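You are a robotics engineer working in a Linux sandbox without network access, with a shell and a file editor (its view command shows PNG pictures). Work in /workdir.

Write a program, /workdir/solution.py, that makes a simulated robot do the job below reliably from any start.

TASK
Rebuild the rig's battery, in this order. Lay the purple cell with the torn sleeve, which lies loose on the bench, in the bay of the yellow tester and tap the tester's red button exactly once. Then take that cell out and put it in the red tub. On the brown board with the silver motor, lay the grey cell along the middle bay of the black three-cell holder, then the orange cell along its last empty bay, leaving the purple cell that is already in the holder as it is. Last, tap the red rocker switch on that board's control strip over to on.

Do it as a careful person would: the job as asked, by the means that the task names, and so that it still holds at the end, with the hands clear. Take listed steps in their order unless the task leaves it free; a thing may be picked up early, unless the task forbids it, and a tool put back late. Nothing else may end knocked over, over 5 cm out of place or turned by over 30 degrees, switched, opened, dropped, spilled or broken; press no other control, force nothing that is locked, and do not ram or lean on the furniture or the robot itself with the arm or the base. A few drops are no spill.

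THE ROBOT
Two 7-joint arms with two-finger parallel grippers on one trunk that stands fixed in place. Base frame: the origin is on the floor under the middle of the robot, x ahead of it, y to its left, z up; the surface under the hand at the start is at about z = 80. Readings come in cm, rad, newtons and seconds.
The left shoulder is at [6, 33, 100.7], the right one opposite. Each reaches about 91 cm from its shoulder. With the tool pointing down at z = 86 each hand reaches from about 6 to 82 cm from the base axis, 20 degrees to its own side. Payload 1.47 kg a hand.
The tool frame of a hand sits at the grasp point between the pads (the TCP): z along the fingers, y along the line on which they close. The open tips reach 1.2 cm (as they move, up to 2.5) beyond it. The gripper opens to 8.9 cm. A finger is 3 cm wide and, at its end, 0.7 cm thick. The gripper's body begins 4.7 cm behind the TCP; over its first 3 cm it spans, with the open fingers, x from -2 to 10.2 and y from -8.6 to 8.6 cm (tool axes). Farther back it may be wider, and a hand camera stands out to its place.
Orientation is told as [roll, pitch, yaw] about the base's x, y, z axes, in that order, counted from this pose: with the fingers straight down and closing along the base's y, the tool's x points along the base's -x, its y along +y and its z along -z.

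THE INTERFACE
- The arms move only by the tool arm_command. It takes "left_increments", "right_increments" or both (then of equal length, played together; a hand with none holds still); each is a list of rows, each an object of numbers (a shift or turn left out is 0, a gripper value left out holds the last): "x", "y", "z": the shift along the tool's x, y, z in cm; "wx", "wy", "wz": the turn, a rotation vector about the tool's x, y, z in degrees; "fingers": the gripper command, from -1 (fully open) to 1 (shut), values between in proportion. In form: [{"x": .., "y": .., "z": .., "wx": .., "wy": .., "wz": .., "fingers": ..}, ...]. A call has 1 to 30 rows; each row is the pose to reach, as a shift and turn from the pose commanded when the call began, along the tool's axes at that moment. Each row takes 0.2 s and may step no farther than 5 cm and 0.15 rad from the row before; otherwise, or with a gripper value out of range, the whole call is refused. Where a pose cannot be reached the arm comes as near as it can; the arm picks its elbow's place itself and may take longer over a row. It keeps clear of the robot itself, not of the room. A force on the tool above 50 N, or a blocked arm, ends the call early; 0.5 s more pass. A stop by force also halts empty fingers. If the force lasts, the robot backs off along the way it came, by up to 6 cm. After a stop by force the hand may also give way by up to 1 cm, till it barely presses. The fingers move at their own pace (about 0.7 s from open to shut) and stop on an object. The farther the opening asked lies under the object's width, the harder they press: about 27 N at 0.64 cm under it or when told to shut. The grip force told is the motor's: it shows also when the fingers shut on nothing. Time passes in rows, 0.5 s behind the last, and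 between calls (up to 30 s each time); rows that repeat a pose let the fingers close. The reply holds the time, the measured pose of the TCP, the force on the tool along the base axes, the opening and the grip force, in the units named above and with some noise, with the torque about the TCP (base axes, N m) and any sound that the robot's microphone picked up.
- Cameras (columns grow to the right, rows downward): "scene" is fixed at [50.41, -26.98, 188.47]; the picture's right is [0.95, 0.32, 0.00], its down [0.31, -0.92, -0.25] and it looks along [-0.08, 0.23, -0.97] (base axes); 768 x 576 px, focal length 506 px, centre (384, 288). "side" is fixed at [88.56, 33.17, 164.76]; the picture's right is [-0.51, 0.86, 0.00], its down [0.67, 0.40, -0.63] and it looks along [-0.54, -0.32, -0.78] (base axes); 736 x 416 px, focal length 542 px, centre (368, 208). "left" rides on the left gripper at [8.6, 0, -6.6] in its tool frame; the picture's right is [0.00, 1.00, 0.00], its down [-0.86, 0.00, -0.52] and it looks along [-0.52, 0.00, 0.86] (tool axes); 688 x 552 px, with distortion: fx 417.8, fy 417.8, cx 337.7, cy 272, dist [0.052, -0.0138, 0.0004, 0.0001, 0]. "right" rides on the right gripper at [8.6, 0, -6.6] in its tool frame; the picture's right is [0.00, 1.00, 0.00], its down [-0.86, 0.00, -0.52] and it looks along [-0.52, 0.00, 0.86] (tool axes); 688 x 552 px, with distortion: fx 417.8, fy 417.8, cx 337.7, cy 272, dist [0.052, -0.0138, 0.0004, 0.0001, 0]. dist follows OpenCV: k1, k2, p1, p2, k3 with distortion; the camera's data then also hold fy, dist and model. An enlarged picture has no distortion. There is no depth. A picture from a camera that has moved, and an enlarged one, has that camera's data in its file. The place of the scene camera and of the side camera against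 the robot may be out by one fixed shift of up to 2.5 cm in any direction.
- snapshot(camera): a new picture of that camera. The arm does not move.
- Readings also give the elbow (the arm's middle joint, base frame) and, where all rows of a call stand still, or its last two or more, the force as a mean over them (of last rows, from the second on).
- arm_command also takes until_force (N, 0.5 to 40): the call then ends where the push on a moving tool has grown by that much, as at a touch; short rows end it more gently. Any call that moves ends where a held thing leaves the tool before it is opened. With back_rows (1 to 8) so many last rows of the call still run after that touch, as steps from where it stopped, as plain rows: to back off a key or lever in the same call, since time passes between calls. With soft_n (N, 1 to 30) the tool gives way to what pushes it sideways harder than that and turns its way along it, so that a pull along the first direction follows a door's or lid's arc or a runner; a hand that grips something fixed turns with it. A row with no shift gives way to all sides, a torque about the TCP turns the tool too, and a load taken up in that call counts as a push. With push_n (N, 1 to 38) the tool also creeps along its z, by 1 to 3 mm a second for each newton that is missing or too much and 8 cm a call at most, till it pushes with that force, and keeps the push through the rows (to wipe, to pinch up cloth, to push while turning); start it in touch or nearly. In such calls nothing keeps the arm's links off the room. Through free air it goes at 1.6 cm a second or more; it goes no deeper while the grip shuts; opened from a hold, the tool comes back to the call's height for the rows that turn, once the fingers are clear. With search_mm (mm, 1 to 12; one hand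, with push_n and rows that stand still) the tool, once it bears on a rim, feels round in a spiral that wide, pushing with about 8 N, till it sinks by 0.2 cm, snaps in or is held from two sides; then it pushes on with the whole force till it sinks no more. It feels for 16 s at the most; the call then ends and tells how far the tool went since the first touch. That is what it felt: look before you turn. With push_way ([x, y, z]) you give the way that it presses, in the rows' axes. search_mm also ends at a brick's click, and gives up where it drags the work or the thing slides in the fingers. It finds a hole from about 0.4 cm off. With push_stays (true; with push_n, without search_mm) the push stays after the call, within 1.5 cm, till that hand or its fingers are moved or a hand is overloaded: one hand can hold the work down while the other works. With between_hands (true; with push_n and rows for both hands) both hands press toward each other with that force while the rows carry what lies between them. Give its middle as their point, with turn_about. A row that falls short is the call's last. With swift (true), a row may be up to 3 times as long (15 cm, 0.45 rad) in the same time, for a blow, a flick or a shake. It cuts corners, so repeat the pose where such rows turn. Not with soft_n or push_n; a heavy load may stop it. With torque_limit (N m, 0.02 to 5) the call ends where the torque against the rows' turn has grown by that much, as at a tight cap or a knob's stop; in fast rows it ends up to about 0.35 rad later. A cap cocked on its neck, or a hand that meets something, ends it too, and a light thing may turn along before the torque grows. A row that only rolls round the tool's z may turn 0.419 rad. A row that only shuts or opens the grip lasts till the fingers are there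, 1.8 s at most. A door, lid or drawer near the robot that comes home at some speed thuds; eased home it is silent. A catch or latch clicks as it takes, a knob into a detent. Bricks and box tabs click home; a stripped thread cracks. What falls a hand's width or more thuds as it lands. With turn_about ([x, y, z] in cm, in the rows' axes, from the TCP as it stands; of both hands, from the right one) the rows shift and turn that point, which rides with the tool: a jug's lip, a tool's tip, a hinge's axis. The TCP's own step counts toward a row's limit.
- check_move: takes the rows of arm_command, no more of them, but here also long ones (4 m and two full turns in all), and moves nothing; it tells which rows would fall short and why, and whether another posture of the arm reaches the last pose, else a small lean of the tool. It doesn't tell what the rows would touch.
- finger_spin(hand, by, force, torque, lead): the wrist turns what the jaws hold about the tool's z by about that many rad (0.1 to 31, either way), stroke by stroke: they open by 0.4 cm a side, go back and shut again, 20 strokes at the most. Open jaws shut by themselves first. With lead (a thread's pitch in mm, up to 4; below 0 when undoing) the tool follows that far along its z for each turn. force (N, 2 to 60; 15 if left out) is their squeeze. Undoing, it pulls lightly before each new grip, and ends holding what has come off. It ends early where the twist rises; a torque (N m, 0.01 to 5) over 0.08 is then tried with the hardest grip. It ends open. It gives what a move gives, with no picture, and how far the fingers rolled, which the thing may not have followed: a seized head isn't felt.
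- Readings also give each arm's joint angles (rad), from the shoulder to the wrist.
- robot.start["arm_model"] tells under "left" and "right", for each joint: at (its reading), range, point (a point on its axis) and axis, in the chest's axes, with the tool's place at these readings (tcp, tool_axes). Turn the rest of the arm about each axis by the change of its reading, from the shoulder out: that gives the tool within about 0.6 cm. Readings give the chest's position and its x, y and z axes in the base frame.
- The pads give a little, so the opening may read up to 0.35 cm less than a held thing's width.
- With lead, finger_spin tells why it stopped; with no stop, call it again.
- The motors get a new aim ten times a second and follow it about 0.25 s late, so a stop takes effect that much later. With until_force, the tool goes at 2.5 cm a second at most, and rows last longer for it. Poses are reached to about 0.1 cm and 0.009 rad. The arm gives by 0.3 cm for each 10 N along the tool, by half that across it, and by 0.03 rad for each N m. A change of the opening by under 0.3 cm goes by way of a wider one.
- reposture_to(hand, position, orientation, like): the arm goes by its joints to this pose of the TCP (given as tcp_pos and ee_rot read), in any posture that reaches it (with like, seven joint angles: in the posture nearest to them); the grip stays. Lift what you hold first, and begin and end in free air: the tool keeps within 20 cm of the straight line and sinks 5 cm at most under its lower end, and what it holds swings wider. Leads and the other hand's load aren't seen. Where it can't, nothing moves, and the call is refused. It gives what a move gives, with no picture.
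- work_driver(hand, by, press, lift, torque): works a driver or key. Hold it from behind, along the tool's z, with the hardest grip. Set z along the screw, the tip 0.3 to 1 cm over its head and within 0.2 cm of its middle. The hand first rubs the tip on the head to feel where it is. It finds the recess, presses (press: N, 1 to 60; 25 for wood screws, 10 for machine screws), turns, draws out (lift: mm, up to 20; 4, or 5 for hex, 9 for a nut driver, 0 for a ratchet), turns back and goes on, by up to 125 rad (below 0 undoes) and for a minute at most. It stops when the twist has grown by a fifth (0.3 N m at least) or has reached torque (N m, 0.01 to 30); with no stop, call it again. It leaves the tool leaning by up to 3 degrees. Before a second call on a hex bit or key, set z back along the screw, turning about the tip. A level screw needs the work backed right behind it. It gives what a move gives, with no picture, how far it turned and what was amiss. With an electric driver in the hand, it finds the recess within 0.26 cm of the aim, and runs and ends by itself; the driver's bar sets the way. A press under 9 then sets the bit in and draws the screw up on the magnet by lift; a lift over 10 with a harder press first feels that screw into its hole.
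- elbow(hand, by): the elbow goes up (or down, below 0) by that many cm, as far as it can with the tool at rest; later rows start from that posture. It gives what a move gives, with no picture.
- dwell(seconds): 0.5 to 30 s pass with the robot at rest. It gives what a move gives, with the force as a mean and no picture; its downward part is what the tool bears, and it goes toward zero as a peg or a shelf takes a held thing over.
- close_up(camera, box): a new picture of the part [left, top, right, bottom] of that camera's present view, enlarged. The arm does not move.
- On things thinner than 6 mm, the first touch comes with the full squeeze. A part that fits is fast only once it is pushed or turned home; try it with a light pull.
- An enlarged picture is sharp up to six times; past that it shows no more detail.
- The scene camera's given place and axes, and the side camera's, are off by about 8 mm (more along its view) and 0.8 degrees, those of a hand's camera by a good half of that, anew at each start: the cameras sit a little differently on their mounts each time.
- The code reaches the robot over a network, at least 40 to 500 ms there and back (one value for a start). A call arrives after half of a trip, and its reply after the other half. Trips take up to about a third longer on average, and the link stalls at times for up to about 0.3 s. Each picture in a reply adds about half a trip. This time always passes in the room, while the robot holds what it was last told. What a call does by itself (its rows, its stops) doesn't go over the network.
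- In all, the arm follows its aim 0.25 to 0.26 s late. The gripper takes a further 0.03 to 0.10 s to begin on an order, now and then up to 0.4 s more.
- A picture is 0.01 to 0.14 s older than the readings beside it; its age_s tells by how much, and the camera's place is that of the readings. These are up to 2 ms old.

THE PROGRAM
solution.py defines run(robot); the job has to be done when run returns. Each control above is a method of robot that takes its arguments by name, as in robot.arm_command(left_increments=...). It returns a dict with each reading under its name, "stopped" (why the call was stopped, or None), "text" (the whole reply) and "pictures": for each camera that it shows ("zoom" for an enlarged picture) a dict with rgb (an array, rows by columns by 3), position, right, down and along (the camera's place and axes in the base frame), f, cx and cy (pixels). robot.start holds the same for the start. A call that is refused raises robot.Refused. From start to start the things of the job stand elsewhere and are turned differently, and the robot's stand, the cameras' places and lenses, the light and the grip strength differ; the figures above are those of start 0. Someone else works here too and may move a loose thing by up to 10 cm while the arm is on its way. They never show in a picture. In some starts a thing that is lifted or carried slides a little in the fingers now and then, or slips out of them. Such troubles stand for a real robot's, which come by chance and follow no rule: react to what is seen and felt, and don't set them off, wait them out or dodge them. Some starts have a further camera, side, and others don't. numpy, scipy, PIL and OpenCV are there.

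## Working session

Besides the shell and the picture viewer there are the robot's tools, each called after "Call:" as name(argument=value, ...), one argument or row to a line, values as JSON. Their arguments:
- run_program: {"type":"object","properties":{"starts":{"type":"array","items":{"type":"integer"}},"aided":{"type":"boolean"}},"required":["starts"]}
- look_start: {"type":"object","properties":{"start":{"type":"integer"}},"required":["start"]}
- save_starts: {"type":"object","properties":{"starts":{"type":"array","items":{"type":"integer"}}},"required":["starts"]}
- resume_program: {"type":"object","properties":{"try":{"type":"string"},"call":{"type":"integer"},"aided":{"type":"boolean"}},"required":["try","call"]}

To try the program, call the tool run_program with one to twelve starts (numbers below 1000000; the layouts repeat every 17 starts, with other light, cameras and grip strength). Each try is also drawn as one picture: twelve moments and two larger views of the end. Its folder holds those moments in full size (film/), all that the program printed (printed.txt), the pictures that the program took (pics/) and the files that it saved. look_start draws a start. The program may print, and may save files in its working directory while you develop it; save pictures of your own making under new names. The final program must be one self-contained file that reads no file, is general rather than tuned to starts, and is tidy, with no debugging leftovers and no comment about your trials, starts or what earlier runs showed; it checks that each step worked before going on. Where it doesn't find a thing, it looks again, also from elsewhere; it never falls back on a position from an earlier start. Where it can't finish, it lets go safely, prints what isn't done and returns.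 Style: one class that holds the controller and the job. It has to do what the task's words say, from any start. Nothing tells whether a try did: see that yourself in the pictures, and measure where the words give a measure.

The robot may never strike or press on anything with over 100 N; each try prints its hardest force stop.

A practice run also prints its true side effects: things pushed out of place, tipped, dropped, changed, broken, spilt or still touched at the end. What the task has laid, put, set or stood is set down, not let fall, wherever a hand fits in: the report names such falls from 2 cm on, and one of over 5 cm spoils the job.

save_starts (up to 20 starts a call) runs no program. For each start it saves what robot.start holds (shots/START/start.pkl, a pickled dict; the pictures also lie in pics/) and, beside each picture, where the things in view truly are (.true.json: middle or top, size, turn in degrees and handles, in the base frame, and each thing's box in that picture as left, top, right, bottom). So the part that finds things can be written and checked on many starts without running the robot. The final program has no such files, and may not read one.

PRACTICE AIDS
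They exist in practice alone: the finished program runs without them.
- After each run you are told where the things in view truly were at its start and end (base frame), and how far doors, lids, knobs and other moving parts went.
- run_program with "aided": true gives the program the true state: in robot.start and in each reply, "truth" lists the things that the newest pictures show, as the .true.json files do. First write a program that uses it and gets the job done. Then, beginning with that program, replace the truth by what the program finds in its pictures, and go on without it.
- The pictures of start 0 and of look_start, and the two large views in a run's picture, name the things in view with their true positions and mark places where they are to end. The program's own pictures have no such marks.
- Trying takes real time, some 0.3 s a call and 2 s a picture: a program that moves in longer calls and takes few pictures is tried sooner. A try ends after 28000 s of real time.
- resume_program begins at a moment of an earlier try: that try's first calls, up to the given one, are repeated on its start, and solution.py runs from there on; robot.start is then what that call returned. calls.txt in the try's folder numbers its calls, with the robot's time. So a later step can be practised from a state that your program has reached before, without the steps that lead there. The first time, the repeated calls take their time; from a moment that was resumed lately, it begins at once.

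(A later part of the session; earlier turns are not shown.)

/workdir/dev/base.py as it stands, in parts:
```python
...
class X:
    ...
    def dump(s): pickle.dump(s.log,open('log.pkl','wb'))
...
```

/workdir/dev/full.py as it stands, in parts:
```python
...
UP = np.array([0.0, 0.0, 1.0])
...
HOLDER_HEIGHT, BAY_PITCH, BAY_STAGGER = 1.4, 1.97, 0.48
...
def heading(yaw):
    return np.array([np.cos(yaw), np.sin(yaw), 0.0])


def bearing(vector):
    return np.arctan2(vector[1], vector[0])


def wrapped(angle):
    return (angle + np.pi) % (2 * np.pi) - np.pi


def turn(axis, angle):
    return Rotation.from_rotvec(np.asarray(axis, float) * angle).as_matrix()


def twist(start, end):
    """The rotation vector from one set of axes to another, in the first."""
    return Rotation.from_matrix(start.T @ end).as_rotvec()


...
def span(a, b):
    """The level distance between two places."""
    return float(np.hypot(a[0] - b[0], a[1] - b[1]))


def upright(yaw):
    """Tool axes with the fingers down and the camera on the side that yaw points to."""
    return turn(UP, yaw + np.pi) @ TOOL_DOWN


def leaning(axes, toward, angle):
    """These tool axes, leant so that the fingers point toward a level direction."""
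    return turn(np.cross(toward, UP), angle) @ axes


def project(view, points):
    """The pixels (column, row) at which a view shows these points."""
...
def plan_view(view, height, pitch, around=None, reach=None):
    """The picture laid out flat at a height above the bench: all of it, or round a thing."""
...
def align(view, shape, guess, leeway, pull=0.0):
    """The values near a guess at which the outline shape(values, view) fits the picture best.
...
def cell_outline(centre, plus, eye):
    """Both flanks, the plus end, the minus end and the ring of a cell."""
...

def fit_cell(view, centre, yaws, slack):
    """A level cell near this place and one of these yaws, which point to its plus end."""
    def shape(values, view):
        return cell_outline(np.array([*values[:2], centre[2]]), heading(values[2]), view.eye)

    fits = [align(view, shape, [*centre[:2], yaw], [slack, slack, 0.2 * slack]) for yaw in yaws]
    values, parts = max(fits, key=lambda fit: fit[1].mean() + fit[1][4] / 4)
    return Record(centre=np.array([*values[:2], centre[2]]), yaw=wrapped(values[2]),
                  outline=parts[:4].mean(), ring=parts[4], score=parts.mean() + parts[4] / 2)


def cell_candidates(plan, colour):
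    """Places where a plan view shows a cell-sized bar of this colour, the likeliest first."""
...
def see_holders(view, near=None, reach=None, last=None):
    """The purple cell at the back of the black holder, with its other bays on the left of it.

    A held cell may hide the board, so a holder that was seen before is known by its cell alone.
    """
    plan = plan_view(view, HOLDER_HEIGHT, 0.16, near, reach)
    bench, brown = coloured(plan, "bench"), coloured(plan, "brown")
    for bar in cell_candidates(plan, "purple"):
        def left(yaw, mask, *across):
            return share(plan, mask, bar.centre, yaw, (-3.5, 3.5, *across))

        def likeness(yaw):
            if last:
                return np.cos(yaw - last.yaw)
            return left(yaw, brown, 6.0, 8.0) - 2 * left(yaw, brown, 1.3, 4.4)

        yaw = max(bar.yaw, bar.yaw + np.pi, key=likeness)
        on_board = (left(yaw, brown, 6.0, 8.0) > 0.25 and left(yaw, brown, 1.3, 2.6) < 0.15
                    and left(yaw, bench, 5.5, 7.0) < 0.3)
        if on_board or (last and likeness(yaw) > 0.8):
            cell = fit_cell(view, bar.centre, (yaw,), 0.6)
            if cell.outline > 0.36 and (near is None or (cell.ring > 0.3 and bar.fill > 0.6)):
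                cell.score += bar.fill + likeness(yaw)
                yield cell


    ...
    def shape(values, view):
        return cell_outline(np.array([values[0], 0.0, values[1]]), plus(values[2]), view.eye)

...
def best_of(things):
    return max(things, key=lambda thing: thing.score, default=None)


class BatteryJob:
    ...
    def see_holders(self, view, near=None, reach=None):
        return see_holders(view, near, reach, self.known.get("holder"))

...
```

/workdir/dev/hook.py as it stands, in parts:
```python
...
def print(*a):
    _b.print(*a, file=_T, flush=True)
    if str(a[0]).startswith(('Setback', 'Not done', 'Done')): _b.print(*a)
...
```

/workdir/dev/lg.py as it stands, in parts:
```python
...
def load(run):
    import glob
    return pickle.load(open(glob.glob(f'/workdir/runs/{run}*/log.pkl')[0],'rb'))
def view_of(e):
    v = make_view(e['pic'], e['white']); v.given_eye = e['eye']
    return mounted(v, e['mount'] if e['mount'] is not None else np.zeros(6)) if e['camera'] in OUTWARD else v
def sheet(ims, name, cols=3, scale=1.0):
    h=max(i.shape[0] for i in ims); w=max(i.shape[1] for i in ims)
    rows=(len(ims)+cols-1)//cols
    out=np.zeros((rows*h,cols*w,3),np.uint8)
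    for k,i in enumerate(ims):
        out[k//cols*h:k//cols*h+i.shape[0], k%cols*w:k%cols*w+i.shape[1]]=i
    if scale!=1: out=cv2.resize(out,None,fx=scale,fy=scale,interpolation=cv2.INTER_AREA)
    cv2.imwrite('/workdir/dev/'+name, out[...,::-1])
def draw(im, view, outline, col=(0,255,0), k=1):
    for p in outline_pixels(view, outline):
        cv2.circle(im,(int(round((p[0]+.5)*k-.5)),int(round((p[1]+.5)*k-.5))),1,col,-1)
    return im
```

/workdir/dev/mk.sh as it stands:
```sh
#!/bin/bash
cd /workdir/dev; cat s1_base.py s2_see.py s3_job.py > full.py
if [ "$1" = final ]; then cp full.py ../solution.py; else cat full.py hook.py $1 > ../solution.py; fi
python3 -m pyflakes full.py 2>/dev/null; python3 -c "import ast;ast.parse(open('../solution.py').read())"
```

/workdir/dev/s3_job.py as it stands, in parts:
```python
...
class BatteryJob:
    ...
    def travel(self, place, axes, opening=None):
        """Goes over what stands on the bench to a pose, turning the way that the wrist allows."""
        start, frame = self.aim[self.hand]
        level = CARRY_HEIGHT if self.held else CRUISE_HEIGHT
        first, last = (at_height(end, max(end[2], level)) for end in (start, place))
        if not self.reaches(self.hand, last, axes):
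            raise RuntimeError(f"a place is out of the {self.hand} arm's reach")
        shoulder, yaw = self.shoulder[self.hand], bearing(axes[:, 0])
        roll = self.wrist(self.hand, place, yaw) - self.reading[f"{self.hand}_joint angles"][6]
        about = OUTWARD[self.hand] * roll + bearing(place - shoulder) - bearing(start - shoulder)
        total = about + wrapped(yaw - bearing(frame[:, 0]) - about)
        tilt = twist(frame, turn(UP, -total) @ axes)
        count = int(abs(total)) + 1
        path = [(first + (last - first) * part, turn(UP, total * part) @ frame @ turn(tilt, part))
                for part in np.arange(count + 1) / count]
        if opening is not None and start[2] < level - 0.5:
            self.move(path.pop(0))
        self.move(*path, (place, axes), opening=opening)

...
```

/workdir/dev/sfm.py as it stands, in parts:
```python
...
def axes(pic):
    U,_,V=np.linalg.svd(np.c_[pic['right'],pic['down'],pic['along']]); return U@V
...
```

```bash
cd /workdir/runs/030_start6020; grep -n -B22 -A25 "Setback" trace.txt | cut -c1-220; ls; grep -n "out of reach" -r . --include=*.txt | head
```

```text
38-[233s #24 r] touch 3.02 3.00 -> 83.64
39-[238s #25 r] home_in tub -> {centre=[ 66.24 -43.32  80.  ] yaw=91.79 score=1.66}
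40-[252s #26 l] look_down_on grey cell -> {centre=[34.19 23.67 80.92] yaw=-47.36 outline=0.47 ring=0.80 score=2.68}
41-[260s #27 l] home_in grey cell 3.20 -> {centre=[34.23 23.71 80.92] yaw=-47.62 outline=0.45 ring=0.87 score=2.96}
42-[275s #27 l] pick_up grey cell -> True
43-[281s #28 l] home_in holder -> {centre=[76.5   2.67 81.4 ] yaw=92.46 outline=0.69 ring=0.80 score=3.10}
44-      see_held_cell {centre=[0.68 0.   2.32] pitch=-1.31 score=0.60}
45-[281s #28 l] measure_grip  -> {centre=[0.68 0.   2.32] pitch=-1.31 score=0.60}
46-        F [-0.7  2.5  4. ] [73.82, 2.62, 84.12] 
47-[300s #29 l] home_in holder 0.90 -> {centre=[76.23  2.33 81.4 ] yaw=85.58 outline=0.46 ring=0.72 score=2.82}
48-      lies_in True
49-[306s #29 l] touch 3.40 9.00 -> 84.49
50-[307s #29 l] press 0.00 -> 0.04
51-[310s #30 l] home_in holder 0.90 -> {centre=[76.52  2.36 81.4 ] yaw=94.32 outline=0.64 ring=0.73 score=3.00}
52-      lies_in True
53-[318s #31 l] look_down_on orange cell -> {centre=[53.5   6.69 80.92] yaw=-37.55 outline=0.60 ring=0.80 score=2.99}
54-[323s #32 l] home_in orange cell 3.20 -> {centre=[53.61  6.8  80.92] yaw=-38.96 outline=0.55 ring=0.86 score=3.00}
55-[337s #32 l] pick_up orange cell -> True
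56-[345s #33 l] home_in holder -> {centre=[76.46  2.41 81.4 ] yaw=91.96 outline=0.61 ring=0.82 score=3.04}
57-      see_held_cell {centre=[0.72 0.   2.2 ] pitch=0.98 score=0.63}
58-[345s #33 l] measure_grip  -> {centre=[0.72 0.   2.2 ] pitch=0.98 score=0.63}
59-        F [-2.4  1.7  8.7] [72.24, 1.62, 84.52] 
60:Setback: the left arm stopped: out of reach
61-[380s #34 l] home_in holder 0.90 -> {centre=[76.45  2.38 81.4 ] yaw=91.96 outline=0.73 ring=0.77 score=3.11}
62-      lies_in True
63-[385s #34 l] touch 3.40 9.00 -> 84.54
64-[387s #34 l] press 0.00 -> 0.03
65-[390s #35 l] home_in holder 0.90 -> {centre=[76.44  2.38 81.4 ] yaw=91.96 outline=0.74 ring=0.77 score=3.12}
66-      lies_in True
67-[394s #36 l] look_down_on rocker -> {centre=[63.85 24.7  82.55] yaw=0.00 score=1.00}
68-[403s #37 l] home_in rocker 0.00 -> {centre=[63.83 24.74 82.55] yaw=180.00 score=0.94}
69-      lamp_is_lit False
70-        F [-0.3  0.2  0. ] [64.8, 24.73, 87.32] ['heard: click']
71-[413s #37 l] tap  -> 0.11
72-[414s #38 l] home_in rocker -> {centre=[63.93 24.75 82.55] yaw=180.00 score=0.71}
73-      lamp_is_lit True
74-Done.
75-cpu 35
calls.txt
cells.txt
film
film.png
log.pkl
pics
printed.txt
q.pkl
replies.pkl
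solution.py
trace.txt
./trace.txt:60:Setback: the left arm stopped: out of reach
./printed.txt:1:Setback: the left arm stopped: out of reach
```

```bash
cd /workdir/runs; for d in 030_*; do echo "== $d"; grep -E "press|straighten|tap |shows_result|lamp_is|measure_grip|camera_mount" $d/trace.txt | sed -E 's/\[[0-9]+s #[0-9]+ //' | cut -c1-110 | tr '\n' ';' | sed -E 's/ +/ /g; s/centre=//g; s/array//g' | cut -c1-1300; echo; done
```

```text
== 030_start10096
 camera_mount (([-0.59, -0.15, -1.25]), ([-0.28, -0.22, -0.06]), '{[ 48. -11.99 80. ; camera_mount (([-0.48, -0.23, 0.17]), ([-0.09, -0.14, -0.26]), '{[ 48.01 -12.02 80. ;r] measure_grip -> {[0.66 0. 2.39] pitch=1.31 score=0.52};r] press 0.00 -> 0.03; shows_result False;r] tap -> 0.15; shows_result True;l] measure_grip -> {[0.7 0. 2.26] pitch=-1.31 score=0.55};l] press 0.00 -> 0.06;l] measure_grip -> {[-0.6 0. 2.26] pitch=-1.96 score=0.56};l] press 0.00 -> 0.83;l] press -1.50 -> 1.20;l] press 1.50 -> 0.67;l] straighten -> None;l] press -1.50 -> 0.90;l] press 0.00 -> 0.11; lamp_is_lit False;l] tap -> 0.12; lamp_is_lit True;

== 030_start11115
 camera_mount (([-0.14, 0.12, 0.01]), ([-0.06, 0.01, 0.09]), '{[ 47.98 -12.02 80. ; camera_mount (([ 0.12, 0.04, -0.41]), ([ 0.1 , 0.15, -0.13]), '{[ 47.98 -12.02 80. ;r] measure_grip -> {[-0.74 0. 2.29] pitch=-0.65 score=0.57};r] press 0.00 -> 0.02; shows_result False;r] tap -> 0.20; shows_result True;l] measure_grip -> {[0.79 0. 2.2 ] pitch=0.13 score=0.63};l] press 0.00 -> 0.04;l] measure_grip -> {[-0.69 0. 2.3 ] pitch=-0.33 score=0.65};l] press 0.00 -> -0.01; lamp_is_lit False;l] tap -> 0.08; lamp_is_lit True;

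== 030_start12134
 camera_mount (([ 0.14, -0.14, 1.37]), ([-0.13, 0.15, -0.13]), '{[ 48.02 -12.04 80. ; camera_mount (([-0.22, 0.19, -0.51]), ([-0.15, 0.09, 0.03]), '{[ 48.03 -12.07 80. ;l] measure_grip -> {[0.74 0. 2.26] pitch=0.33 score=0.61};l] press 0.00 -> 0.03; shows_result False;l] tap -> 0.23; shows_result True;l] measure_grip -> {[0.83 0. 2.3 ] pitch=-1.31 score=0.58};l] press 0.00 -> 0.51;l] press -1.50 -> 0.00;l] press 1.50 -> 0.00;l] press 0.00 -> 0.09;l] measure_grip -> {[0.71 0. 2.28] pitch=0.41 score=0.60};l] press 0.00 -> 0.01; lamp_is_lit False;l] tap -> 0.01; lamp_is_lit True;

== 030_start13153
 camera_mount (([ 0.03, -0.6 , -0.05]), ([-0.06, 0.32, 0.01]), '{[48.02 -7.05 80. ] y; camera_mount (([0.37, 0.38, 0.66]), ([-0.12, 0.16, -0.03]), '{[48.01 -7.05 80. ] yaw=;l] measure_grip -> {[-0.6 0. 2.27] pitch=-0.65 score=0.53};l] press 0.00 -> 0.04; shows_result False;l] tap -> 0.26; shows_result True;l] measure_grip -> {[0.7 0. 2.26] pitch=0.65 score=0.63};l] press 0.00 -> 0.31;l] press -1.50 -> 0.00;l] press 1.50 -> 0.03;l] press 0.00 -> 0.08;l] measure_grip -> {[-0.69 0. 2.23] pitch=-0.33 score=0.60};l] press 0.00 -> 0.01; lamp_is_lit False;l] tap -> 0.09; lamp_is_lit True;

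== 030_start5001
 camera_mount (([-0.46, -0.07, -0.29]), ([ 0.16, -0.21, 0.09]), '{[ 43.02 -12.02 80. ; camera_mount (([-0.16, 0.01, 1.25]), ([0.14, 0.02, 0.08]), '{[ 43.01 -12.01 80. ] y;r] measure_grip -> {[0.74 0. 2.32] pitch=0.33 score=0.61};r] press 0.00 -> 0.05; shows_result False;r] tap -> 0.17; shows_result True;l] measure_grip -> {[-0.74 0. 2.29] pitch=-1.96 score=0.58};l] press 0.00 -> 0.47;l] press -1.50 -> 0.02;l] press 1.50 -> 0.24;l] press 0.00 -> 0.06;l] measure_grip -> {[-0.66 0. 2.29] pitch=-1.31 score=0.59};l] press 0.00 -> 0.00; lamp_is_lit False;l] tap -> 0.03; lamp_is_lit True;

== 030_start6020
 camera_mount (([ 0.14, -0.06, 0.62]), ([-0.01, 0.19, -0.22]), '{[ 53.01 -12.01 80. ; camera_mount (([ 0.37, -0.32, -1.18]), ([-0.36, -0.15, 0.15]), '{[ 53.04 -12.05 80. ;l] measure_grip -> {[0.74 0. 2.26] pitch=0.33 score=0.61};l] press 0.00 -> 0.04; shows_result False;l] tap -> 0.25; shows_result True;l] measure_grip -> {[0.68 0. 2.32] pitch=-1.31 score=0.60};l] press 0.00 -> 0.04;l] measure_grip -> {[0.72 0. 2.2 ] pitch=0.98 score=0.63};l] press 0.00 -> 0.03; lamp_is_lit False;l] tap -> 0.11; lamp_is_lit True;

== 030_start7039
 camera_mount (([ 0.2 , 0.03, -0.15]), ([ 0.15, 0.27, -0.22]), '{[ 52.99 -11.98 80. ; camera_mount (([-0.43, 0.17, 0.24]), ([-0.08, 0.04, 0.13]), '{[ 53.02 -11.98 80. ;r] measure_grip -> {[0.68 0. 2.3 ] pitch=0.00 score=0.64};r] press 0.00 -> 0.03; shows_result False;r] tap -> 0.20; shows_result True;l] measure_grip -> {[0.79 0. 2.2 ] pitch=0.33 score=0.53};l] press 0.00 -> 0.00;l] measure_grip -> {[-0.56 0. 2.32] pitch=0.33 score=0.59};l] press 0.00 -> -0.01; lamp_is_lit False;l] tap -> -0.05; lamp_is_lit True;

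== 030_start8058
 camera_mount (([-0.25, -0.28, -0.62]), ([-0.07, -0.02, 0.17]), '{[ 47.99 -17.04 80. ; camera_mount (([ 0.04, -0.28, -1.25]), ([ 0.01, -0.18, 0.45]), '{[ 48.03 -17.13 80. ;l] measure_grip -> {[-0.71 0. 2.27] pitch=-0.98 score=0.56};l] press 0.00 -> 0.02; shows_result False;l] tap -> 0.16; shows_result True;l] measure_grip -> {[0.74 0. 2.23] pitch=0.00 score=0.62};l] press 0.00 -> 0.93;l] press -1.50 -> 1.22;l] press 1.50 -> 0.67;l] straighten -> None;l] press -1.50 -> 1.25;l] press 0.00 -> -0.04;l] measure_grip -> {[-0.62 0. 2.27] pitch=0.33 score=0.61};l] press 0.00 -> -0.01; lamp_is_lit False;l] tap -> -0.05; lamp_is_lit True;

== 030_start9077
 camera_mount (([-0.29, -0.04, 0.14]), ([-0.17, -0.01, -0.09]), '{[ 48.01 -11.98 80. ; camera_mount (([-0.05, -0.42, 0.27]), ([ 0.22, -0.05, -0.15]), '{[ 47.98 -11.99 80. ;r] measure_grip -> {[0.71 0. 2.24] pitch=0.13 score=0.60};r] press 0.00 -> 0.05; shows_result False;r] tap -> 0.12; shows_result True;l] measure_grip -> {[0.79 0. 2.26] pitch=0.13 score=0.62};l] press 0.00 -> 0.16;l] measure_grip -> {[-0.73 0. 2.26] pitch=-0.65 score=0.61};l] press 0.00 -> -0.01; lamp_is_lit False;l] tap -> 0.05; lamp_is_lit True;
```

```bash
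cd /workdir/dev; cat lg.py | head -60; python3 - <<'EOF'
import pickle, numpy as np
np.set_printoptions(suppress=True, precision=2, linewidth=200)
R = pickle.load(open('/workdir/runs/030_start6020/replies.pkl','rb'))
for i, r in enumerate(R):
    if 'out of reach' in r['text']:
        for j in (i-3, i-2, i-1, i):
            print(j, R[j]['time_s'], R[j]['left_tcp_pos'], R[j]['left_ee_rot'], R[j]['left_joint angles'], R[j]['left_elbow'])
        print(r['text'][:700])
print(R[0]['arm_model']['left']['range'])
EOF
```

```text
import pickle, sys, numpy as np, cv2
sys.path.insert(0,'/workdir/dev')
from full import *
np.set_printoptions(suppress=True, precision=2, linewidth=200)
def load(run):
    import glob
    return pickle.load(open(glob.glob(f'/workdir/runs/{run}*/log.pkl')[0],'rb'))
def view_of(e):
    v = make_view(e['pic'], e['white']); v.given_eye = e['eye']
    return mounted(v, e['mount'] if e['mount'] is not None else np.zeros(6)) if e['camera'] in OUTWARD else v
def sheet(ims, name, cols=3, scale=1.0):
    h=max(i.shape[0] for i in ims); w=max(i.shape[1] for i in ims)
    rows=(len(ims)+cols-1)//cols
    out=np.zeros((rows*h,cols*w,3),np.uint8)
    for k,i in enumerate(ims):
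        out[k//cols*h:k//cols*h+i.shape[0], k%cols*w:k%cols*w+i.shape[1]]=i
    if scale!=1: out=cv2.resize(out,None,fx=scale,fy=scale,interpolation=cv2.INTER_AREA)
    cv2.imwrite('/workdir/dev/'+name, out[...,::-1])
def draw(im, view, outline, col=(0,255,0), k=1):
    for p in outline_pixels(view, outline):
        cv2.circle(im,(int(round((p[0]+.5)*k-.5)),int(round((p[1]+.5)*k-.5))),1,col,-1)
    return im
151 359.0 [72.16, 1.7, 84.53] [0.183, 0.01, -1.536] [0.389, 0.974, 0.155, 0.972, -0.258, 1.056, 2.182] [30.7, 21.93, 112.95]
152 360.7 [72.19, 1.54, 87.06] [0.183, 0.01, -1.536] [0.394, 0.962, 0.154, 0.923, -0.25, 1.117, 2.173] [30.57, 21.94, 113.22]
153 362.1 [72.18, 1.71, 89.86] [0.183, 0.01, -1.536] [0.398, 0.944, 0.154, 0.874, -0.241, 1.182, 2.159] [30.34, 21.88, 113.53]
154 365.3 [71.42, 2.21, 89.94] [0.052, 0.018, -2.66] [0.377, 1.211, 0.319, 0.365, -0.283, 1.531, 0.97] [32.56, 20.45, 106.34]
time_s: 365.3
left_tcp_pos: [71.42, 2.21, 89.94]
left_ee_rot: [0.052, 0.018, -2.66]
left_ft_force: [0.3, -1.2, 0.1]
left_ft_torque: [0.0, 0.03, -0.01]
left_finger_gap: 0.83
left_grasp_force: 0.1
left_joint angles: [0.377, 1.211, 0.319, 0.365, -0.283, 1.531, 0.97]
left_elbow: [32.56, 20.45, 106.34]
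left hand out of reach, approached as far as the arm can: row 11 (row 11: the arm is stretched; short by 0.2 cm and 0.105 rad)
right_tcp_pos: [34.1, -44.05, 108.08]
right_ee_rot: [0.002, 0.003, 1.569]
right_ft_force: [0.0, -0.7, -0.3]
right_ft_torque: [0.01, -0.02, 0.0]
right_finger_gap: 3.19
right_grasp_force: 0.1
right_joint angles: [-0.749, -0.627, 0.264, 2.25, 0.15, 1.504, 1.03]
right_elbow: [-
[[-3.05433, 3.05433], [-2.02458, 2.05949], [-3.05433, 3.05433], [-0.05236, 3.15905], [-3.05433, 3.05433], [-1.65806, 3.10669], [-3.05433, 3.05433]]
```

```bash
cd /workdir/dev; python3 - <<'EOF'
from lg import *
L = load('030_start6020')
ims=[]
for i,(c,y) in ((27,([76.5,2.67,81.4],92.46)),(28,([76.23,2.33,81.4],85.58)),(29,([76.52,2.36,81.4],94.32)),(33,([76.45,2.38,81.4],91.96))):
    e=L[i]; v=view_of(e)
    im=cv2.resize(e['pic']['rgb'],None,fx=2,fy=2,interpolation=cv2.INTER_CUBIC)
    draw(im,v,cell_outline(np.array(c),heading(np.radians(y)),v.eye),k=2)
    p=project(v,np.array(c))*2
    x0=int(np.clip(p[0]-330,0,im.shape[1]-660)); y0=int(np.clip(p[1]-280,0,im.shape[0]-560))
    ims.append(im[y0:y0+560,x0:x0+660])
sheet(ims,'v.png',cols=2)
EOF
```

```text
(no output)
```

View /workdir/dev/v.png

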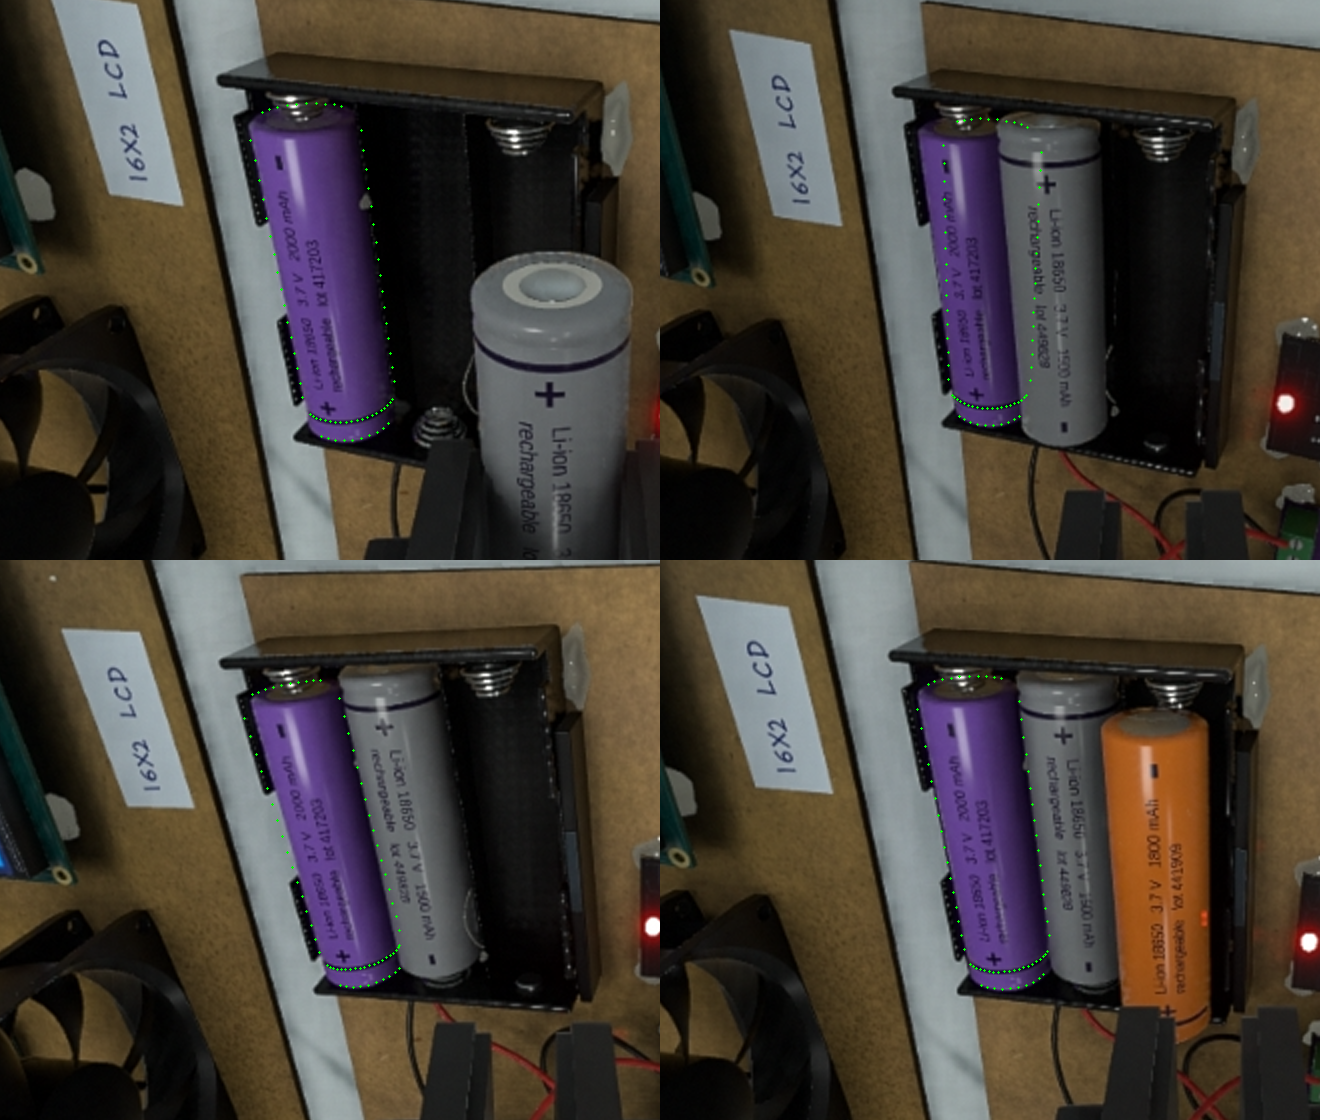

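```bash
cd /workdir/runs; for d in 022_* 029_* 030_* 028_*; do echo -n "$d: "; grep -E "home_in holder" $d/trace.txt | sed -E 's/.*home_in holder ?(0.90)? -> \{centre=\[ *([0-9.]+) +(-?[0-9.]+) .*yaw=(-?[0-9.]+) outline=([0-9.]+).*/\1|\4(\5)/' | sed 's/0.90|//; s/^|/H/' | tr '\n' ' '; echo; done; ls /workdir/runs/*/log.pkl | wc -l
```

```text
022_start1003: H92.46(0.65) H92.46(0.72) 
022_start2058: H92.46(0.68) H93.19(0.69) 
022_start3113: H92.70(0.66) H92.70(0.63) 
022_start40168: H92.70(0.61) H92.26(0.69) 
022_start51223: H92.46(0.58) H92.59(0.60) 
022_start602278: H91.96(0.65) H92.16(0.68) 
022_start713333: H92.95(0.61) H91.96(0.61) 
022_start824388: H93.99(0.63) H92.46(0.69) 
029_start10: H91.67(0.67) 91.96(0.55) 91.96(0.69) H91.96(0.69) 91.72(0.70) 91.96(0.69) 
029_start12: H92.11(0.69) 92.59(0.59) 92.46(0.71) H92.59(0.73) 92.46(0.72) 92.46(0.71) 
029_start3: H91.96(0.61) 91.47(0.54) 91.96(0.72) H91.87(0.66) 91.96(0.70) 91.77(0.71) 
030_start10096: H93.28(0.60) 95.89(0.51) 92.46(0.61) H92.70(0.62) 92.70(0.62) 92.46(0.61) 
030_start11115: H91.96(0.70) 95.65(0.55) 92.46(0.77) H92.46(0.74) 92.21(0.75) 92.65(0.76) 
030_start12134: H92.21(0.68) 92.26(0.58) 92.46(0.71) H92.34(0.66) 92.46(0.71) 92.59(0.70) 
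030_start13153: H92.85(0.66) 92.95(0.56) 92.59(0.70) H92.95(0.71) 92.46(0.71) 92.61(0.69) 
030_start5001: H92.10(0.67) 94.91(0.56) 91.77(0.65) H91.96(0.67) 91.96(0.69) 91.96(0.70) 
030_start6020: H92.46(0.69) 85.58(0.46) 94.32(0.64) H91.96(0.61) 91.96(0.73) 91.96(0.74) 
030_start7039: H92.95(0.68) 93.08(0.61) 92.95(0.69) H92.95(0.71) 92.95(0.74) 92.95(0.75) 
030_start8058: H91.47(0.55) 92.45(0.56) 91.96(0.71) H92.26(0.73) 91.96(0.70) 91.96(0.69) 
030_start9077: H93.44(0.65) 96.40(0.59) 92.79(0.73) H93.08(0.71) 92.65(0.71) 92.79(0.73) 
028_start14: H92.95(0.67) 92.46(0.57) 92.95(0.70) H92.71(0.72) 92.59(0.72) 92.70(0.72) 
028_start4: H92.95(0.67) 
028_start7: 
028_start9: H92.10(0.69) 92.21(0.52) 92.10(0.69) H92.46(0.69) 92.10(0.70) 92.34(0.70) 
77
```

```bash
cd /workdir/dev; cat > h13.py <<'EOF'
from lg import *
import glob, re, full
data=[]
for d in sorted(glob.glob('/workdir/runs/02[5-9]_*')+glob.glob('/workdir/runs/03*')):
    try: L=pickle.load(open(d+'/log.pkl','rb'))
    except Exception: continue
    rows=[]
    for l in open(d+'/trace.txt'):
        m=re.match(r'\[\d+s #(\d+) .\] home_in holder ?(0.90)? -> \{centre=\[ *([0-9.]+) +(-?[0-9.]+) .*yaw=(-?[0-9.]+)',l)
        if m: rows.append((int(m[1])-1, bool(m[2]), np.array([float(m[3]),float(m[4]),float(m[5])])))
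    if len(rows)<5: continue
    ref=np.median([r[2] for r in rows[2:]],axis=0)
    for k,(i,free,val) in enumerate(rows):
        e=L[i]; e.pop('truth')
        data.append((d.split('/')[-1],k,e,val,ref))
pickle.dump(data,open('holder_views.pkl','wb')); print(len(data))
EOF
python3 h13.py
cat > h14.py <<'EOF'
from lg import *
import full
data=pickle.load(open('holder_views.pkl','rb'))
orig=full.contour_evidence
def chroma(view, outline, reach):
    out=[]
    for pts,kind in outline:
        v=view
        if kind=='edge': v=Record(**{**vars(view),'log':view.tint})
        out.append(orig(v,[(pts,kind)],reach))
    return tuple(np.concatenate([o[i] for o in out]) for i in range(3))+(out[0][3],)
res={}
for name,k,e,val,ref in data:
    v=view_of(e)
    c,y=e['known']['holder']; last=Record(centre=c,yaw=y)
    line=f'{name} {k}'
    for mode in sys.argv[1:]:
        full.contour_evidence=orig
        if mode!='old':
            p=np.maximum(np.minimum(v.log[...,2],v.log[...,0]+0.3)-v.log[...,1],0)*float(mode)
            v.tint=np.dstack([p,p*0,p*0]).astype(np.float32); full.contour_evidence=chroma
        h=best_of(full.see_holders(v,last,14.0,last))
        err=np.r_[h.centre[:2]-ref[:2], np.degrees(h.yaw)-ref[2], h.outline] if h else np.full(4,np.nan)
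        res.setdefault((mode,min(k,6)),[]).append(err); line+=f' | {err}'
    if k==1: print(line)
for key in sorted(res):
    a=np.array(res[key]); print(key,len(a),'mean',np.nanmean(a,0),'sd',np.nanstd(a,0),'max',np.nanmax(abs(a),0)[:3],'min outline',np.nanmin(a[:,3]).round(2),'miss',np.isnan(a[:,0]).sum())
EOF
timeout 560 python3 h14.py old 1.0 2.0
```

```text
129
025_start0 1 | [0.01 0.06 0.72 0.54] | [nan nan nan nan] | [nan nan nan nan]
025_start13 1 | [ 0.01 -0.04  0.86  0.5 ] | [nan nan nan nan] | [nan nan nan nan]
025_start3 1 | [-0.   -0.04  0.    0.53] | [nan nan nan nan] | [nan nan nan nan]
026_start5 1 | [-0.02 -0.15 -0.33  0.44] | [nan nan nan nan] | [nan nan nan nan]
026_start9 1 | [-0.02 -0.22  0.06  0.52] | [nan nan nan nan] | [nan nan nan nan]
027_start1 1 | [-0.06  0.01 -0.15  0.5 ] | [nan nan nan nan] | [nan nan nan nan]
027_start11 1 | [ 0.05  0.02 -0.    0.52] | [nan nan nan nan] | [nan nan nan nan]
028_start14 1 | [ 0.01 -0.02 -0.25  0.57] | [nan nan nan nan] | [nan nan nan nan]
028_start9 1 | [-0.02 -0.05 -0.01  0.52] | [nan nan nan nan] | [nan nan nan nan]
029_start10 1 | [-0.01  0.    0.    0.55] | [nan nan nan nan] | [nan nan nan nan]
029_start12 1 | [-0.08 -0.02  0.13  0.59] | [nan nan nan nan] | [nan nan nan nan]
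029_start3 1 | [-0.01 -0.05 -0.44  0.54] | [nan nan nan nan] | [nan nan nan nan]
030_start10096 1 | [ 0.03 -0.03  3.31  0.51] | [nan nan nan nan] | [nan nan nan nan]
030_start11115 1 | [ 0.04 -0.01  3.19  0.55] | [nan nan nan nan] | [-0.   -0.03  0.49  0.38]
030_start12134 1 | [-0.   -0.03 -0.2   0.58] | [nan nan nan nan] | [nan nan nan nan]
030_start13153 1 | [0.   0.01 0.35 0.56] | [nan nan nan nan] | [nan nan nan nan]
030_start5001 1 | [ 0.08 -0.01  2.95  0.56] | [nan nan nan nan] | [ 0.06 -0.01  0.    0.39]
030_start6020 1 | [-0.23 -0.05 -6.38  0.46] | [nan nan nan nan] | [nan nan nan nan]
030_start7039 1 | [-0.07 -0.02  0.13  0.61] | [nan nan nan nan] | [-0.05 -0.04  0.62  0.39]
030_start8058 1 | [-0.07  0.05  0.49  0.56] | [nan nan nan nan] | [ 0.02  0.03 -0.29  0.36]
030_start9077 1 | [0.12 0.01 3.61 0.59] | [nan nan nan nan] | [nan nan nan nan]
('1.0', 0) 21 mean [0.02 0.04 0.43 0.36] sd [0.04 0.06 0.44 0.  ] max [0.06 0.1  0.87] min outline 0.36 miss 19
('1.0', 1) 21 mean [nan nan nan nan] sd [nan nan nan nan] max [nan nan nan] min outline nan miss 21
('1.0', 2) 21 mean [ 0.03  0.01 -0.    0.37] sd [0.02 0.   0.   0.  ] max [0.05 0.01 0.  ] min outline 0.37 miss 19
('1.0', 3) 21 mean [nan nan nan nan] sd [nan nan nan nan] max [nan nan nan] min outline nan miss 21
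('1.0', 4) 21 mean [ 0.02 -0.01  0.06  0.37] sd [0.02 0.04 0.2  0.01] max [0.04 0.06 0.24] min outline 0.36 miss 17
('1.0', 5) 21 mean [ 0.03  0.   -0.02  0.37] sd [0.03 0.06 0.29 0.01] max [0.07 0.1  0.49] min outline 0.37 miss 17
('1.0', 6) 3 mean [nan nan nan nan] sd [nan nan nan nan] max [nan nan nan] min outline nan miss 3
('2.0', 0) 21 mean [0.   0.05 0.42 0.45] sd [0.05 0.16 0.33 0.04] max [0.12 0.57 1.15] min outline 0.38 miss 0
('2.0', 1) 21 mean [ 0.01 -0.01  0.21  0.38] sd [0.04 0.03 0.37 0.01] max [0.06 0.04 0.62] min outline 0.36 miss 17
('2.0', 2) 21 mean [ 0.04 -0.02  0.17  0.46] sd [0.03 0.06 0.39 0.03] max [0.09 0.26 0.99] min outline 0.39 miss 0
('2.0', 3) 21 mean [ 0.04 -0.02  0.21  0.46] sd [0.03 0.07 0.25 0.03] max [0.09 0.24 0.62] min outline 0.41 miss 0
('2.0', 4) 21 mean [ 0.03  0.03 -0.01  0.48] sd [0.02 0.06 0.29 0.03] max [0.09 0.2  0.82] min outline 0.43 miss 0
('2.0', 5) 21 mean [0.03 0.02 0.03 0.48] sd [0.03 0.05 0.24 0.03] max [0.09 0.16 0.5 ] min outline 0.43 miss 0
('2.0', 6) 3 mean [ 0.03  0.02 -0.24  0.47] sd [0.01 0.01 0.44 0.01] max [0.05 0.03 0.85] min outline 0.47 miss 0
('old', 0) 21 mean [-0.05  0.04  0.02  0.66] sd [0.05 0.16 0.35 0.04] max [0.13 0.57 0.7 ] min outline 0.55 miss 0
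('old', 1) 21 mean [-0.01 -0.03  0.38  0.54] sd [0.07 0.06 1.98 0.04] max [0.23 0.22 6.38] min outline 0.44 miss 0
('old', 2) 21 mean [ 0.   -0.03  0.2   0.69] sd [0.03 0.06 0.61 0.04] max [0.06 0.27 2.36] min outline 0.61 miss 0
('old', 3) 21 mean [ 0.01 -0.02  0.06  0.69] sd [0.02 0.07 0.13 0.04] max [0.05 0.24 0.35] min outline 0.61 miss 0
('old', 4) 21 mean [-0.01  0.02 -0.04  0.71] sd [0.02 0.05 0.14 0.03] max [0.04 0.16 0.4 ] min outline 0.62 miss 0
('old', 5) 21 mean [0.   0.02 0.02 0.7 ] sd [0.02 0.04 0.08 0.03] max [0.04 0.14 0.19] min outline 0.61 miss 0
('old', 6) 3 mean [-0.    0.01 -0.08  0.7 ] sd [0.   0.02 0.03 0.02] max [0.   0.03 0.12] min outline 0.67 miss 0/workdir/dev/h14.py:27: RuntimeWarning: Mean of empty slice
  a=np.array(res[key]); print(key,len(a),'mean',np.nanmean(a,0),'sd',np.nanstd(a,0),'max',np.nanmax(abs(a),0)[:3],'min outline',np.nanmin(a[:,3]).round(2),'miss',np.isnan(a[:,0]).sum())
numpy/lib/_nanfunctions_impl.py:2015: RuntimeWarning: Degrees of freedom <= 0 for slice.
  var = nanvar(a, axis=axis, dtype=dtype, out=out, ddof=ddof,
/workdir/dev/h14.py:27: RuntimeWarning: All-NaN slice encountered
  a=np.array(res[key]); print(key,len(a),'mean',np.nanmean(a,0),'sd',np.nanstd(a,0),'max',np.nanmax(abs(a),0)[:3],'min outline',np.nanmin(a[:,3]).round(2),'miss',np.isnan(a[:,0]).sum())
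```

```bash
cd /workdir/dev; cat > h15.py <<'EOF'
from lg import *
import full
data=pickle.load(open('holder_views.pkl','rb'))
def fit(view, centre, yaw, slack, pull):
    def shape(values, view):
        return cell_outline(np.array([*values[:2], centre[2]]), heading(values[2]), view.eye)
    values, parts = align(view, shape, [*centre[:2], yaw], [slack, slack, 0.2 * slack], [0,0,pull])
    return Record(centre=np.array([*values[:2], centre[2]]), yaw=wrapped(values[2]), outline=parts[:4].mean(), ring=parts[4], score=parts.mean() + parts[4] / 2)
res={}; prev={}
for name,k,e,val,ref in data:
    v=view_of(e)
    c,y=e['known']['holder']; last=Record(centre=c,yaw=y)
    plan = plan_view(v, HOLDER_HEIGHT, 0.16, last, 14.0)
    bar=min(cell_candidates(plan,'purple'),key=lambda b:span(b.centre,c))
    yaw=max(bar.yaw,bar.yaw+np.pi,key=lambda a:np.cos(a-y))
    free=fit(v,bar.centre,yaw,0.6,0)
    line=f'{name} {k} free {np.degrees(free.yaw)-ref[2]:.1f} s{free.score:.2f}'
    for pull in (0.0,0.2,0.5):
        y0=prev.get((name,pull),y)
        h=fit(v,bar.centre,y0,0.6,pull); prev[name,pull]=h.yaw
        err=np.r_[h.centre[:2]-ref[:2], np.degrees(h.yaw)-ref[2], free.score-h.score]
        res.setdefault((pull,min(k,6)),[]).append(err); line+=f' | {err}'
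    if k==1: print(line)
for key in sorted(res):
    a=np.array(res[key]); print(key,len(a),'mean',np.nanmean(a,0),'sd',np.nanstd(a,0),'max',np.nanmax(abs(a),0))
EOF
timeout 560 python3 h15.py
```

```text
025_start0 1 free 0.7 s1.03 | [0.01 0.06 0.61 0.  ] | [0.01 0.06 0.61 0.  ] | [0.17 0.06 1.44 0.07]
025_start13 1 free 0.9 s0.83 | [-0.   -0.05  0.77  0.  ] | [-0.   -0.05  0.52 -0.  ] | [-0.   -0.05  0.28 -0.01]
025_start3 1 free 0.0 s0.90 | [-0.   -0.04 -0.29 -0.  ] | [-0.   -0.04 -0.29 -0.  ] | [-0.   -0.04 -0.29 -0.  ]
026_start5 1 free -0.3 s0.68 | [-0.02 -0.15 -0.08  0.  ] | [-0.02 -0.15 -0.08  0.  ] | [-0.02 -0.15  0.12  0.01]
026_start9 1 free 0.1 s0.99 | [-0.02 -0.22 -0.04  0.  ] | [-0.02 -0.22  0.06  0.  ] | [-0.02 -0.22 -0.19  0.  ]
027_start1 1 free -0.2 s0.83 | [-0.06  0.02 -0.26 -0.  ] | [-0.06  0.02 -0.26 -0.  ] | [-0.06  0.02 -0.26 -0.  ]
027_start11 1 free -0.0 s0.88 | [ 0.05  0.02 -0.03 -0.  ] | [ 0.05  0.02 -0.45 -0.01] | [ 0.05  0.02 -0.17 -0.  ]
028_start14 1 free -0.2 s0.85 | [ 0.01 -0.02  0.05  0.01] | [ 0.01 -0.02  0.05  0.01] | [ 0.01 -0.02  0.05  0.01]
028_start9 1 free -0.0 s0.99 | [-0.02 -0.05 -0.01  0.  ] | [-0.01 -0.04 -0.02 -0.  ] | [-0.02 -0.05 -0.26  0.  ]
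029_start10 1 free 0.0 s0.88 | [-0.01  0.    0.2   0.01] | [-0.02  0.    0.13  0.01] | [-0.02  0.   -0.04  0.  ]
029_start12 1 free 0.1 s0.90 | [-0.08 -0.02  0.14  0.  ] | [-0.08 -0.02  0.16  0.  ] | [-0.07 -0.02  0.04 -0.01]
029_start3 1 free -0.4 s0.82 | [-0.01 -0.05 -0.44  0.  ] | [-0.01 -0.05 -0.05 -0.  ] | [-0.01 -0.05 -0.2  -0.  ]
030_start10096 1 free 3.3 s0.80 | [ 0.03 -0.03  3.26 -0.  ] | [ 0.03 -0.03  1.79  0.02] | [-0.01 -0.03  0.24  0.03]
030_start11115 1 free 3.2 s0.89 | [ 0.04 -0.01  3.29  0.  ] | [-0.07 -0.03 -0.25 -0.03] | [-0.07 -0.03 -0.17 -0.03]
030_start12134 1 free -0.2 s0.87 | [-0.02 -0.03 -0.21  0.  ] | [-0.   -0.03 -0.2   0.  ] | [-0.   -0.03 -0.08 -0.  ]
030_start13153 1 free 0.3 s0.90 | [ 0.    0.01  0.25 -0.  ] | [ 0.    0.01  0.25 -0.  ] | [ 0.    0.01  0.15 -0.01]
030_start5001 1 free 3.0 s0.89 | [ 0.07 -0.    2.97  0.  ] | [ 0.01 -0.01  0.22 -0.01] | [ 0.01 -0.01 -0.03 -0.02]
030_start6020 1 free -6.4 s0.87 | [-0.01 -0.05  0.   -0.04] | [-0.01 -0.05  0.25 -0.04] | [-0.01 -0.05  0.5  -0.04]
030_start7039 1 free 0.1 s0.96 | [-0.09 -0.04  0.13  0.02] | [-0.09 -0.04  0.13  0.02] | [-0.08 -0.04  0.18  0.01]
030_start8058 1 free 0.5 s0.75 | [-0.04  0.06  0.5  -0.01] | [-0.01  0.02 -0.19 -0.04] | [-0.01  0.02 -0.39 -0.04]
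030_start9077 1 free 3.6 s0.95 | [ 0.1   0.01  3.48 -0.01] | [ 0.03 -0.01  0.58  0.  ] | [ 0.03 -0.01  0.09  0.02]
(0.0, 0) 21 mean [-0.05  0.04 -0.03 -0.  ] sd [0.05 0.16 0.38 0.01] max [0.13 0.57 0.81 0.02]
(0.0, 1) 21 mean [-0.   -0.03  0.68 -0.  ] sd [0.04 0.06 1.28 0.01] max [0.1  0.22 3.48 0.04]
(0.0, 2) 21 mean [ 0.   -0.03  0.18 -0.  ] sd [0.03 0.06 0.64 0.  ] max [0.06 0.26 2.36 0.01]
(0.0, 3) 21 mean [ 0.01 -0.02  0.08  0.  ] sd [0.02 0.07 0.15 0.  ] max [0.05 0.24 0.32 0.01]
(0.0, 4) 21 mean [-0.01  0.02  0.   -0.  ] sd [0.02 0.05 0.11 0.  ] max [0.04 0.15 0.29 0.02]
(0.0, 5) 21 mean [ 0.    0.02 -0.05 -0.  ] sd [0.02 0.04 0.15 0.01] max [0.04 0.14 0.42 0.02]
(0.0, 6) 3 mean [ 0.    0.01 -0.12 -0.  ] sd [0.   0.02 0.1  0.  ] max [0.01 0.03 0.24 0.  ]
(0.2, 0) 21 mean [-0.05  0.04 -0.09  0.  ] sd [0.05 0.16 0.34 0.01] max [0.13 0.57 0.74 0.02]
(0.2, 1) 21 mean [-0.01 -0.03  0.14 -0.  ] sd [0.04 0.06 0.46 0.02] max [0.09 0.22 1.79 0.04]
(0.2, 2) 21 mean [-0.   -0.03  0.06 -0.  ] sd [0.02 0.06 0.22 0.01] max [0.05 0.26 0.52 0.01]
(0.2, 3) 21 mean [ 0.01 -0.02  0.06 -0.  ] sd [0.02 0.07 0.11 0.  ] max [0.05 0.24 0.32 0.01]
(0.2, 4) 21 mean [-0.01  0.02 -0.   -0.  ] sd [0.02 0.04 0.13 0.  ] max [0.04 0.15 0.36 0.02]
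(0.2, 5) 21 mean [ 0.    0.02 -0.   -0.  ] sd [0.02 0.04 0.09 0.  ] max [0.03 0.14 0.21 0.02]
(0.2, 6) 3 mean [-0.    0.01 -0.11  0.  ] sd [0.   0.02 0.11 0.  ] max [0.   0.03 0.19 0.  ]
(0.5, 0) 21 mean [-0.05  0.04 -0.09  0.  ] sd [0.05 0.16 0.29 0.01] max [0.13 0.57 0.61 0.02]
(0.5, 1) 21 mean [-0.01 -0.03  0.05  0.  ] sd [0.05 0.06 0.38 0.02] max [0.17 0.22 1.44 0.07]
(0.5, 2) 21 mean [-0.   -0.03  0.03 -0.  ] sd [0.02 0.06 0.22 0.01] max [0.05 0.26 0.5  0.01]
(0.5, 3) 21 mean [ 0.01 -0.02  0.03  0.  ] sd [0.02 0.07 0.12 0.  ] max [0.05 0.24 0.21 0.01]
(0.5, 4) 21 mean [-0.01  0.02  0.03 -0.  ] sd [0.02 0.05 0.1  0.  ] max [0.04 0.15 0.21 0.02]
(0.5, 5) 21 mean [ 0.    0.02  0.01 -0.  ] sd [0.02 0.04 0.1  0.01] max [0.04 0.14 0.21 0.02]
(0.5, 6) 3 mean [ 0.    0.01 -0.09  0.  ] sd [0.   0.02 0.08 0.  ] max [0.01 0.03 0.14 0.  ]
```

```bash
cd /workdir/dev
python3 - <<'EOF'
def sub(path, old, new):
    s = open(path).read()
    assert s.count(old) == 1, (path, old, s.count(old))
    open(path, 'w').write(s.replace(old, new))
sub('s2_see.py', '''def fit_cell(view, centre, yaws, slack):
''', '''def fit_cell(view, centre, yaws, slack, yaw_pull=0.0):
''')
sub('s2_see.py', '''    fits = [align(view, shape, [*centre[:2], yaw], [slack, slack, 0.2 * slack]) for yaw in yaws]
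''', '''    fits = [align(view, shape, [*centre[:2], yaw], [slack, slack, 0.2 * slack], [0, 0, yaw_pull])
            for yaw in yaws]
''')
sub('s2_see.py', '''    A held cell may hide the board, so a holder that was seen before is known by its cell alone.
''', '''    Other cells may hide the board and a flank, so a holder that was seen before is known by its
    cell alone, and counts as turned only if that fits clearly better.
''')
sub('s2_see.py', '''            cell = fit_cell(view, bar.centre, (yaw,), 0.6)
            if cell.outline''', '''            cell = fit_cell(view, bar.centre, (yaw,), 0.6)
            if last:
                unturned = fit_cell(view, bar.centre, (last.yaw,), 0.6, yaw_pull=0.3)
                cell = unturned if unturned.score > cell.score - 0.08 else cell
            if cell.outline''')
sub('s3_job.py', '''        tilt = twist(frame, turn(UP, -total) @ axes)
        count = int(abs(total)) + 1
        path = [(first + (last - first) * part, turn(UP, total * part) @ frame @ turn(tilt, part))
''', '''        tilt = Rotation.from_matrix(axes @ turn(UP, total) @ frame.T).as_rotvec()
        count = int(abs(total)) + 1
        path = [(first + (last - first) * part, turn(tilt, part) @ frame @ turn(UP, -total * part))
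''')
EOF
./mk.sh; awk 'length>100{print FILENAME": "FNR": "length}' full.py
python3 - <<'EOF'
import sys; sys.path.insert(0,'/workdir/dev')
from lg import *
frame=leaning(upright(1.57),heading(0),0.2); axes=leaning(upright(-1.57),heading(0),0.18)
for total in (np.pi-0.0016,-np.pi-0.0016):
    total=total+wrapped(bearing(axes[:,0])-bearing(frame[:,0])-total)
    tilt = Rotation.from_matrix(axes @ turn(UP, total) @ frame.T).as_rotvec()
    for part in np.linspace(0,1,5):
        R=turn(tilt, part) @ frame @ turn(UP, -total * part); print(part, R[:,2], np.degrees(bearing(R[:,0])).round())
    print(abs(R-axes).max(), total)
frame=leaning(upright(1.0),heading(2),0.45); axes=leaning(upright(-1.0),heading(0),-0.1); total=-2.0
tilt = Rotation.from_matrix(axes @ turn(UP, total) @ frame.T).as_rotvec(); print(tilt, abs(turn(tilt,1)@frame@turn(UP,-total)-axes).max())
EOF
timeout 500 python3 h14.py old 2>&1 | tail -8
```

```text
0.0 [ 0.2   0.   -0.98] 90.0
0.25 [ 0.19  0.   -0.98] 134.0
0.5 [ 0.19  0.   -0.98] -180.0
0.75 [ 0.18  0.   -0.98] -134.0
1.0 [ 0.18  0.   -0.98] -90.0
4.440892098500626e-16 3.143156567972887
0.0 [ 0.2   0.   -0.98] 90.0
0.25 [ 0.19  0.   -0.98] 46.0
0.5 [ 0.19  0.   -0.98] 0.0
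0.75 [ 0.18  0.   -0.98] -45.0
1.0 [ 0.18 -0.   -0.98] -90.0
1.1102230246251565e-16 -3.1400287392066994
[-0.41 -0.09  0.02] 3.3306690738754696e-16
030_start9077 1 | [ 0.03 -0.01  0.65  0.57]
('old', 0) 21 mean [-0.05  0.04 -0.09  0.66] sd [0.05 0.16 0.3  0.04] max [0.13 0.57 0.54] min outline 0.55 miss 0
('old', 1) 21 mean [-0.01 -0.03  0.14  0.54] sd [0.06 0.06 0.54 0.04] max [0.22 0.22 2.19] min outline 0.44 miss 0
('old', 2) 21 mean [ 0.   -0.03  0.18  0.68] sd [0.06 0.07 1.8  0.05] max [0.22 0.26 6.38] min outline 0.55 miss 0
('old', 3) 21 mean [ 0.01 -0.02  0.06  0.69] sd [0.02 0.07 0.14 0.04] max [0.05 0.24 0.3 ] min outline 0.63 miss 0
('old', 4) 21 mean [-0.01  0.02 -0.    0.71] sd [0.02 0.05 0.08 0.03] max [0.04 0.15 0.25] min outline 0.62 miss 0
('old', 5) 21 mean [-0.    0.02 -0.03  0.7 ] sd [0.02 0.05 0.1  0.03] max [0.04 0.16 0.24] min outline 0.62 miss 0
('old', 6) 3 mean [-0.    0.01 -0.08  0.7 ] sd [0.   0.02 0.08 0.02] max [0.   0.03 0.19] min outline 0.67 miss 0
```

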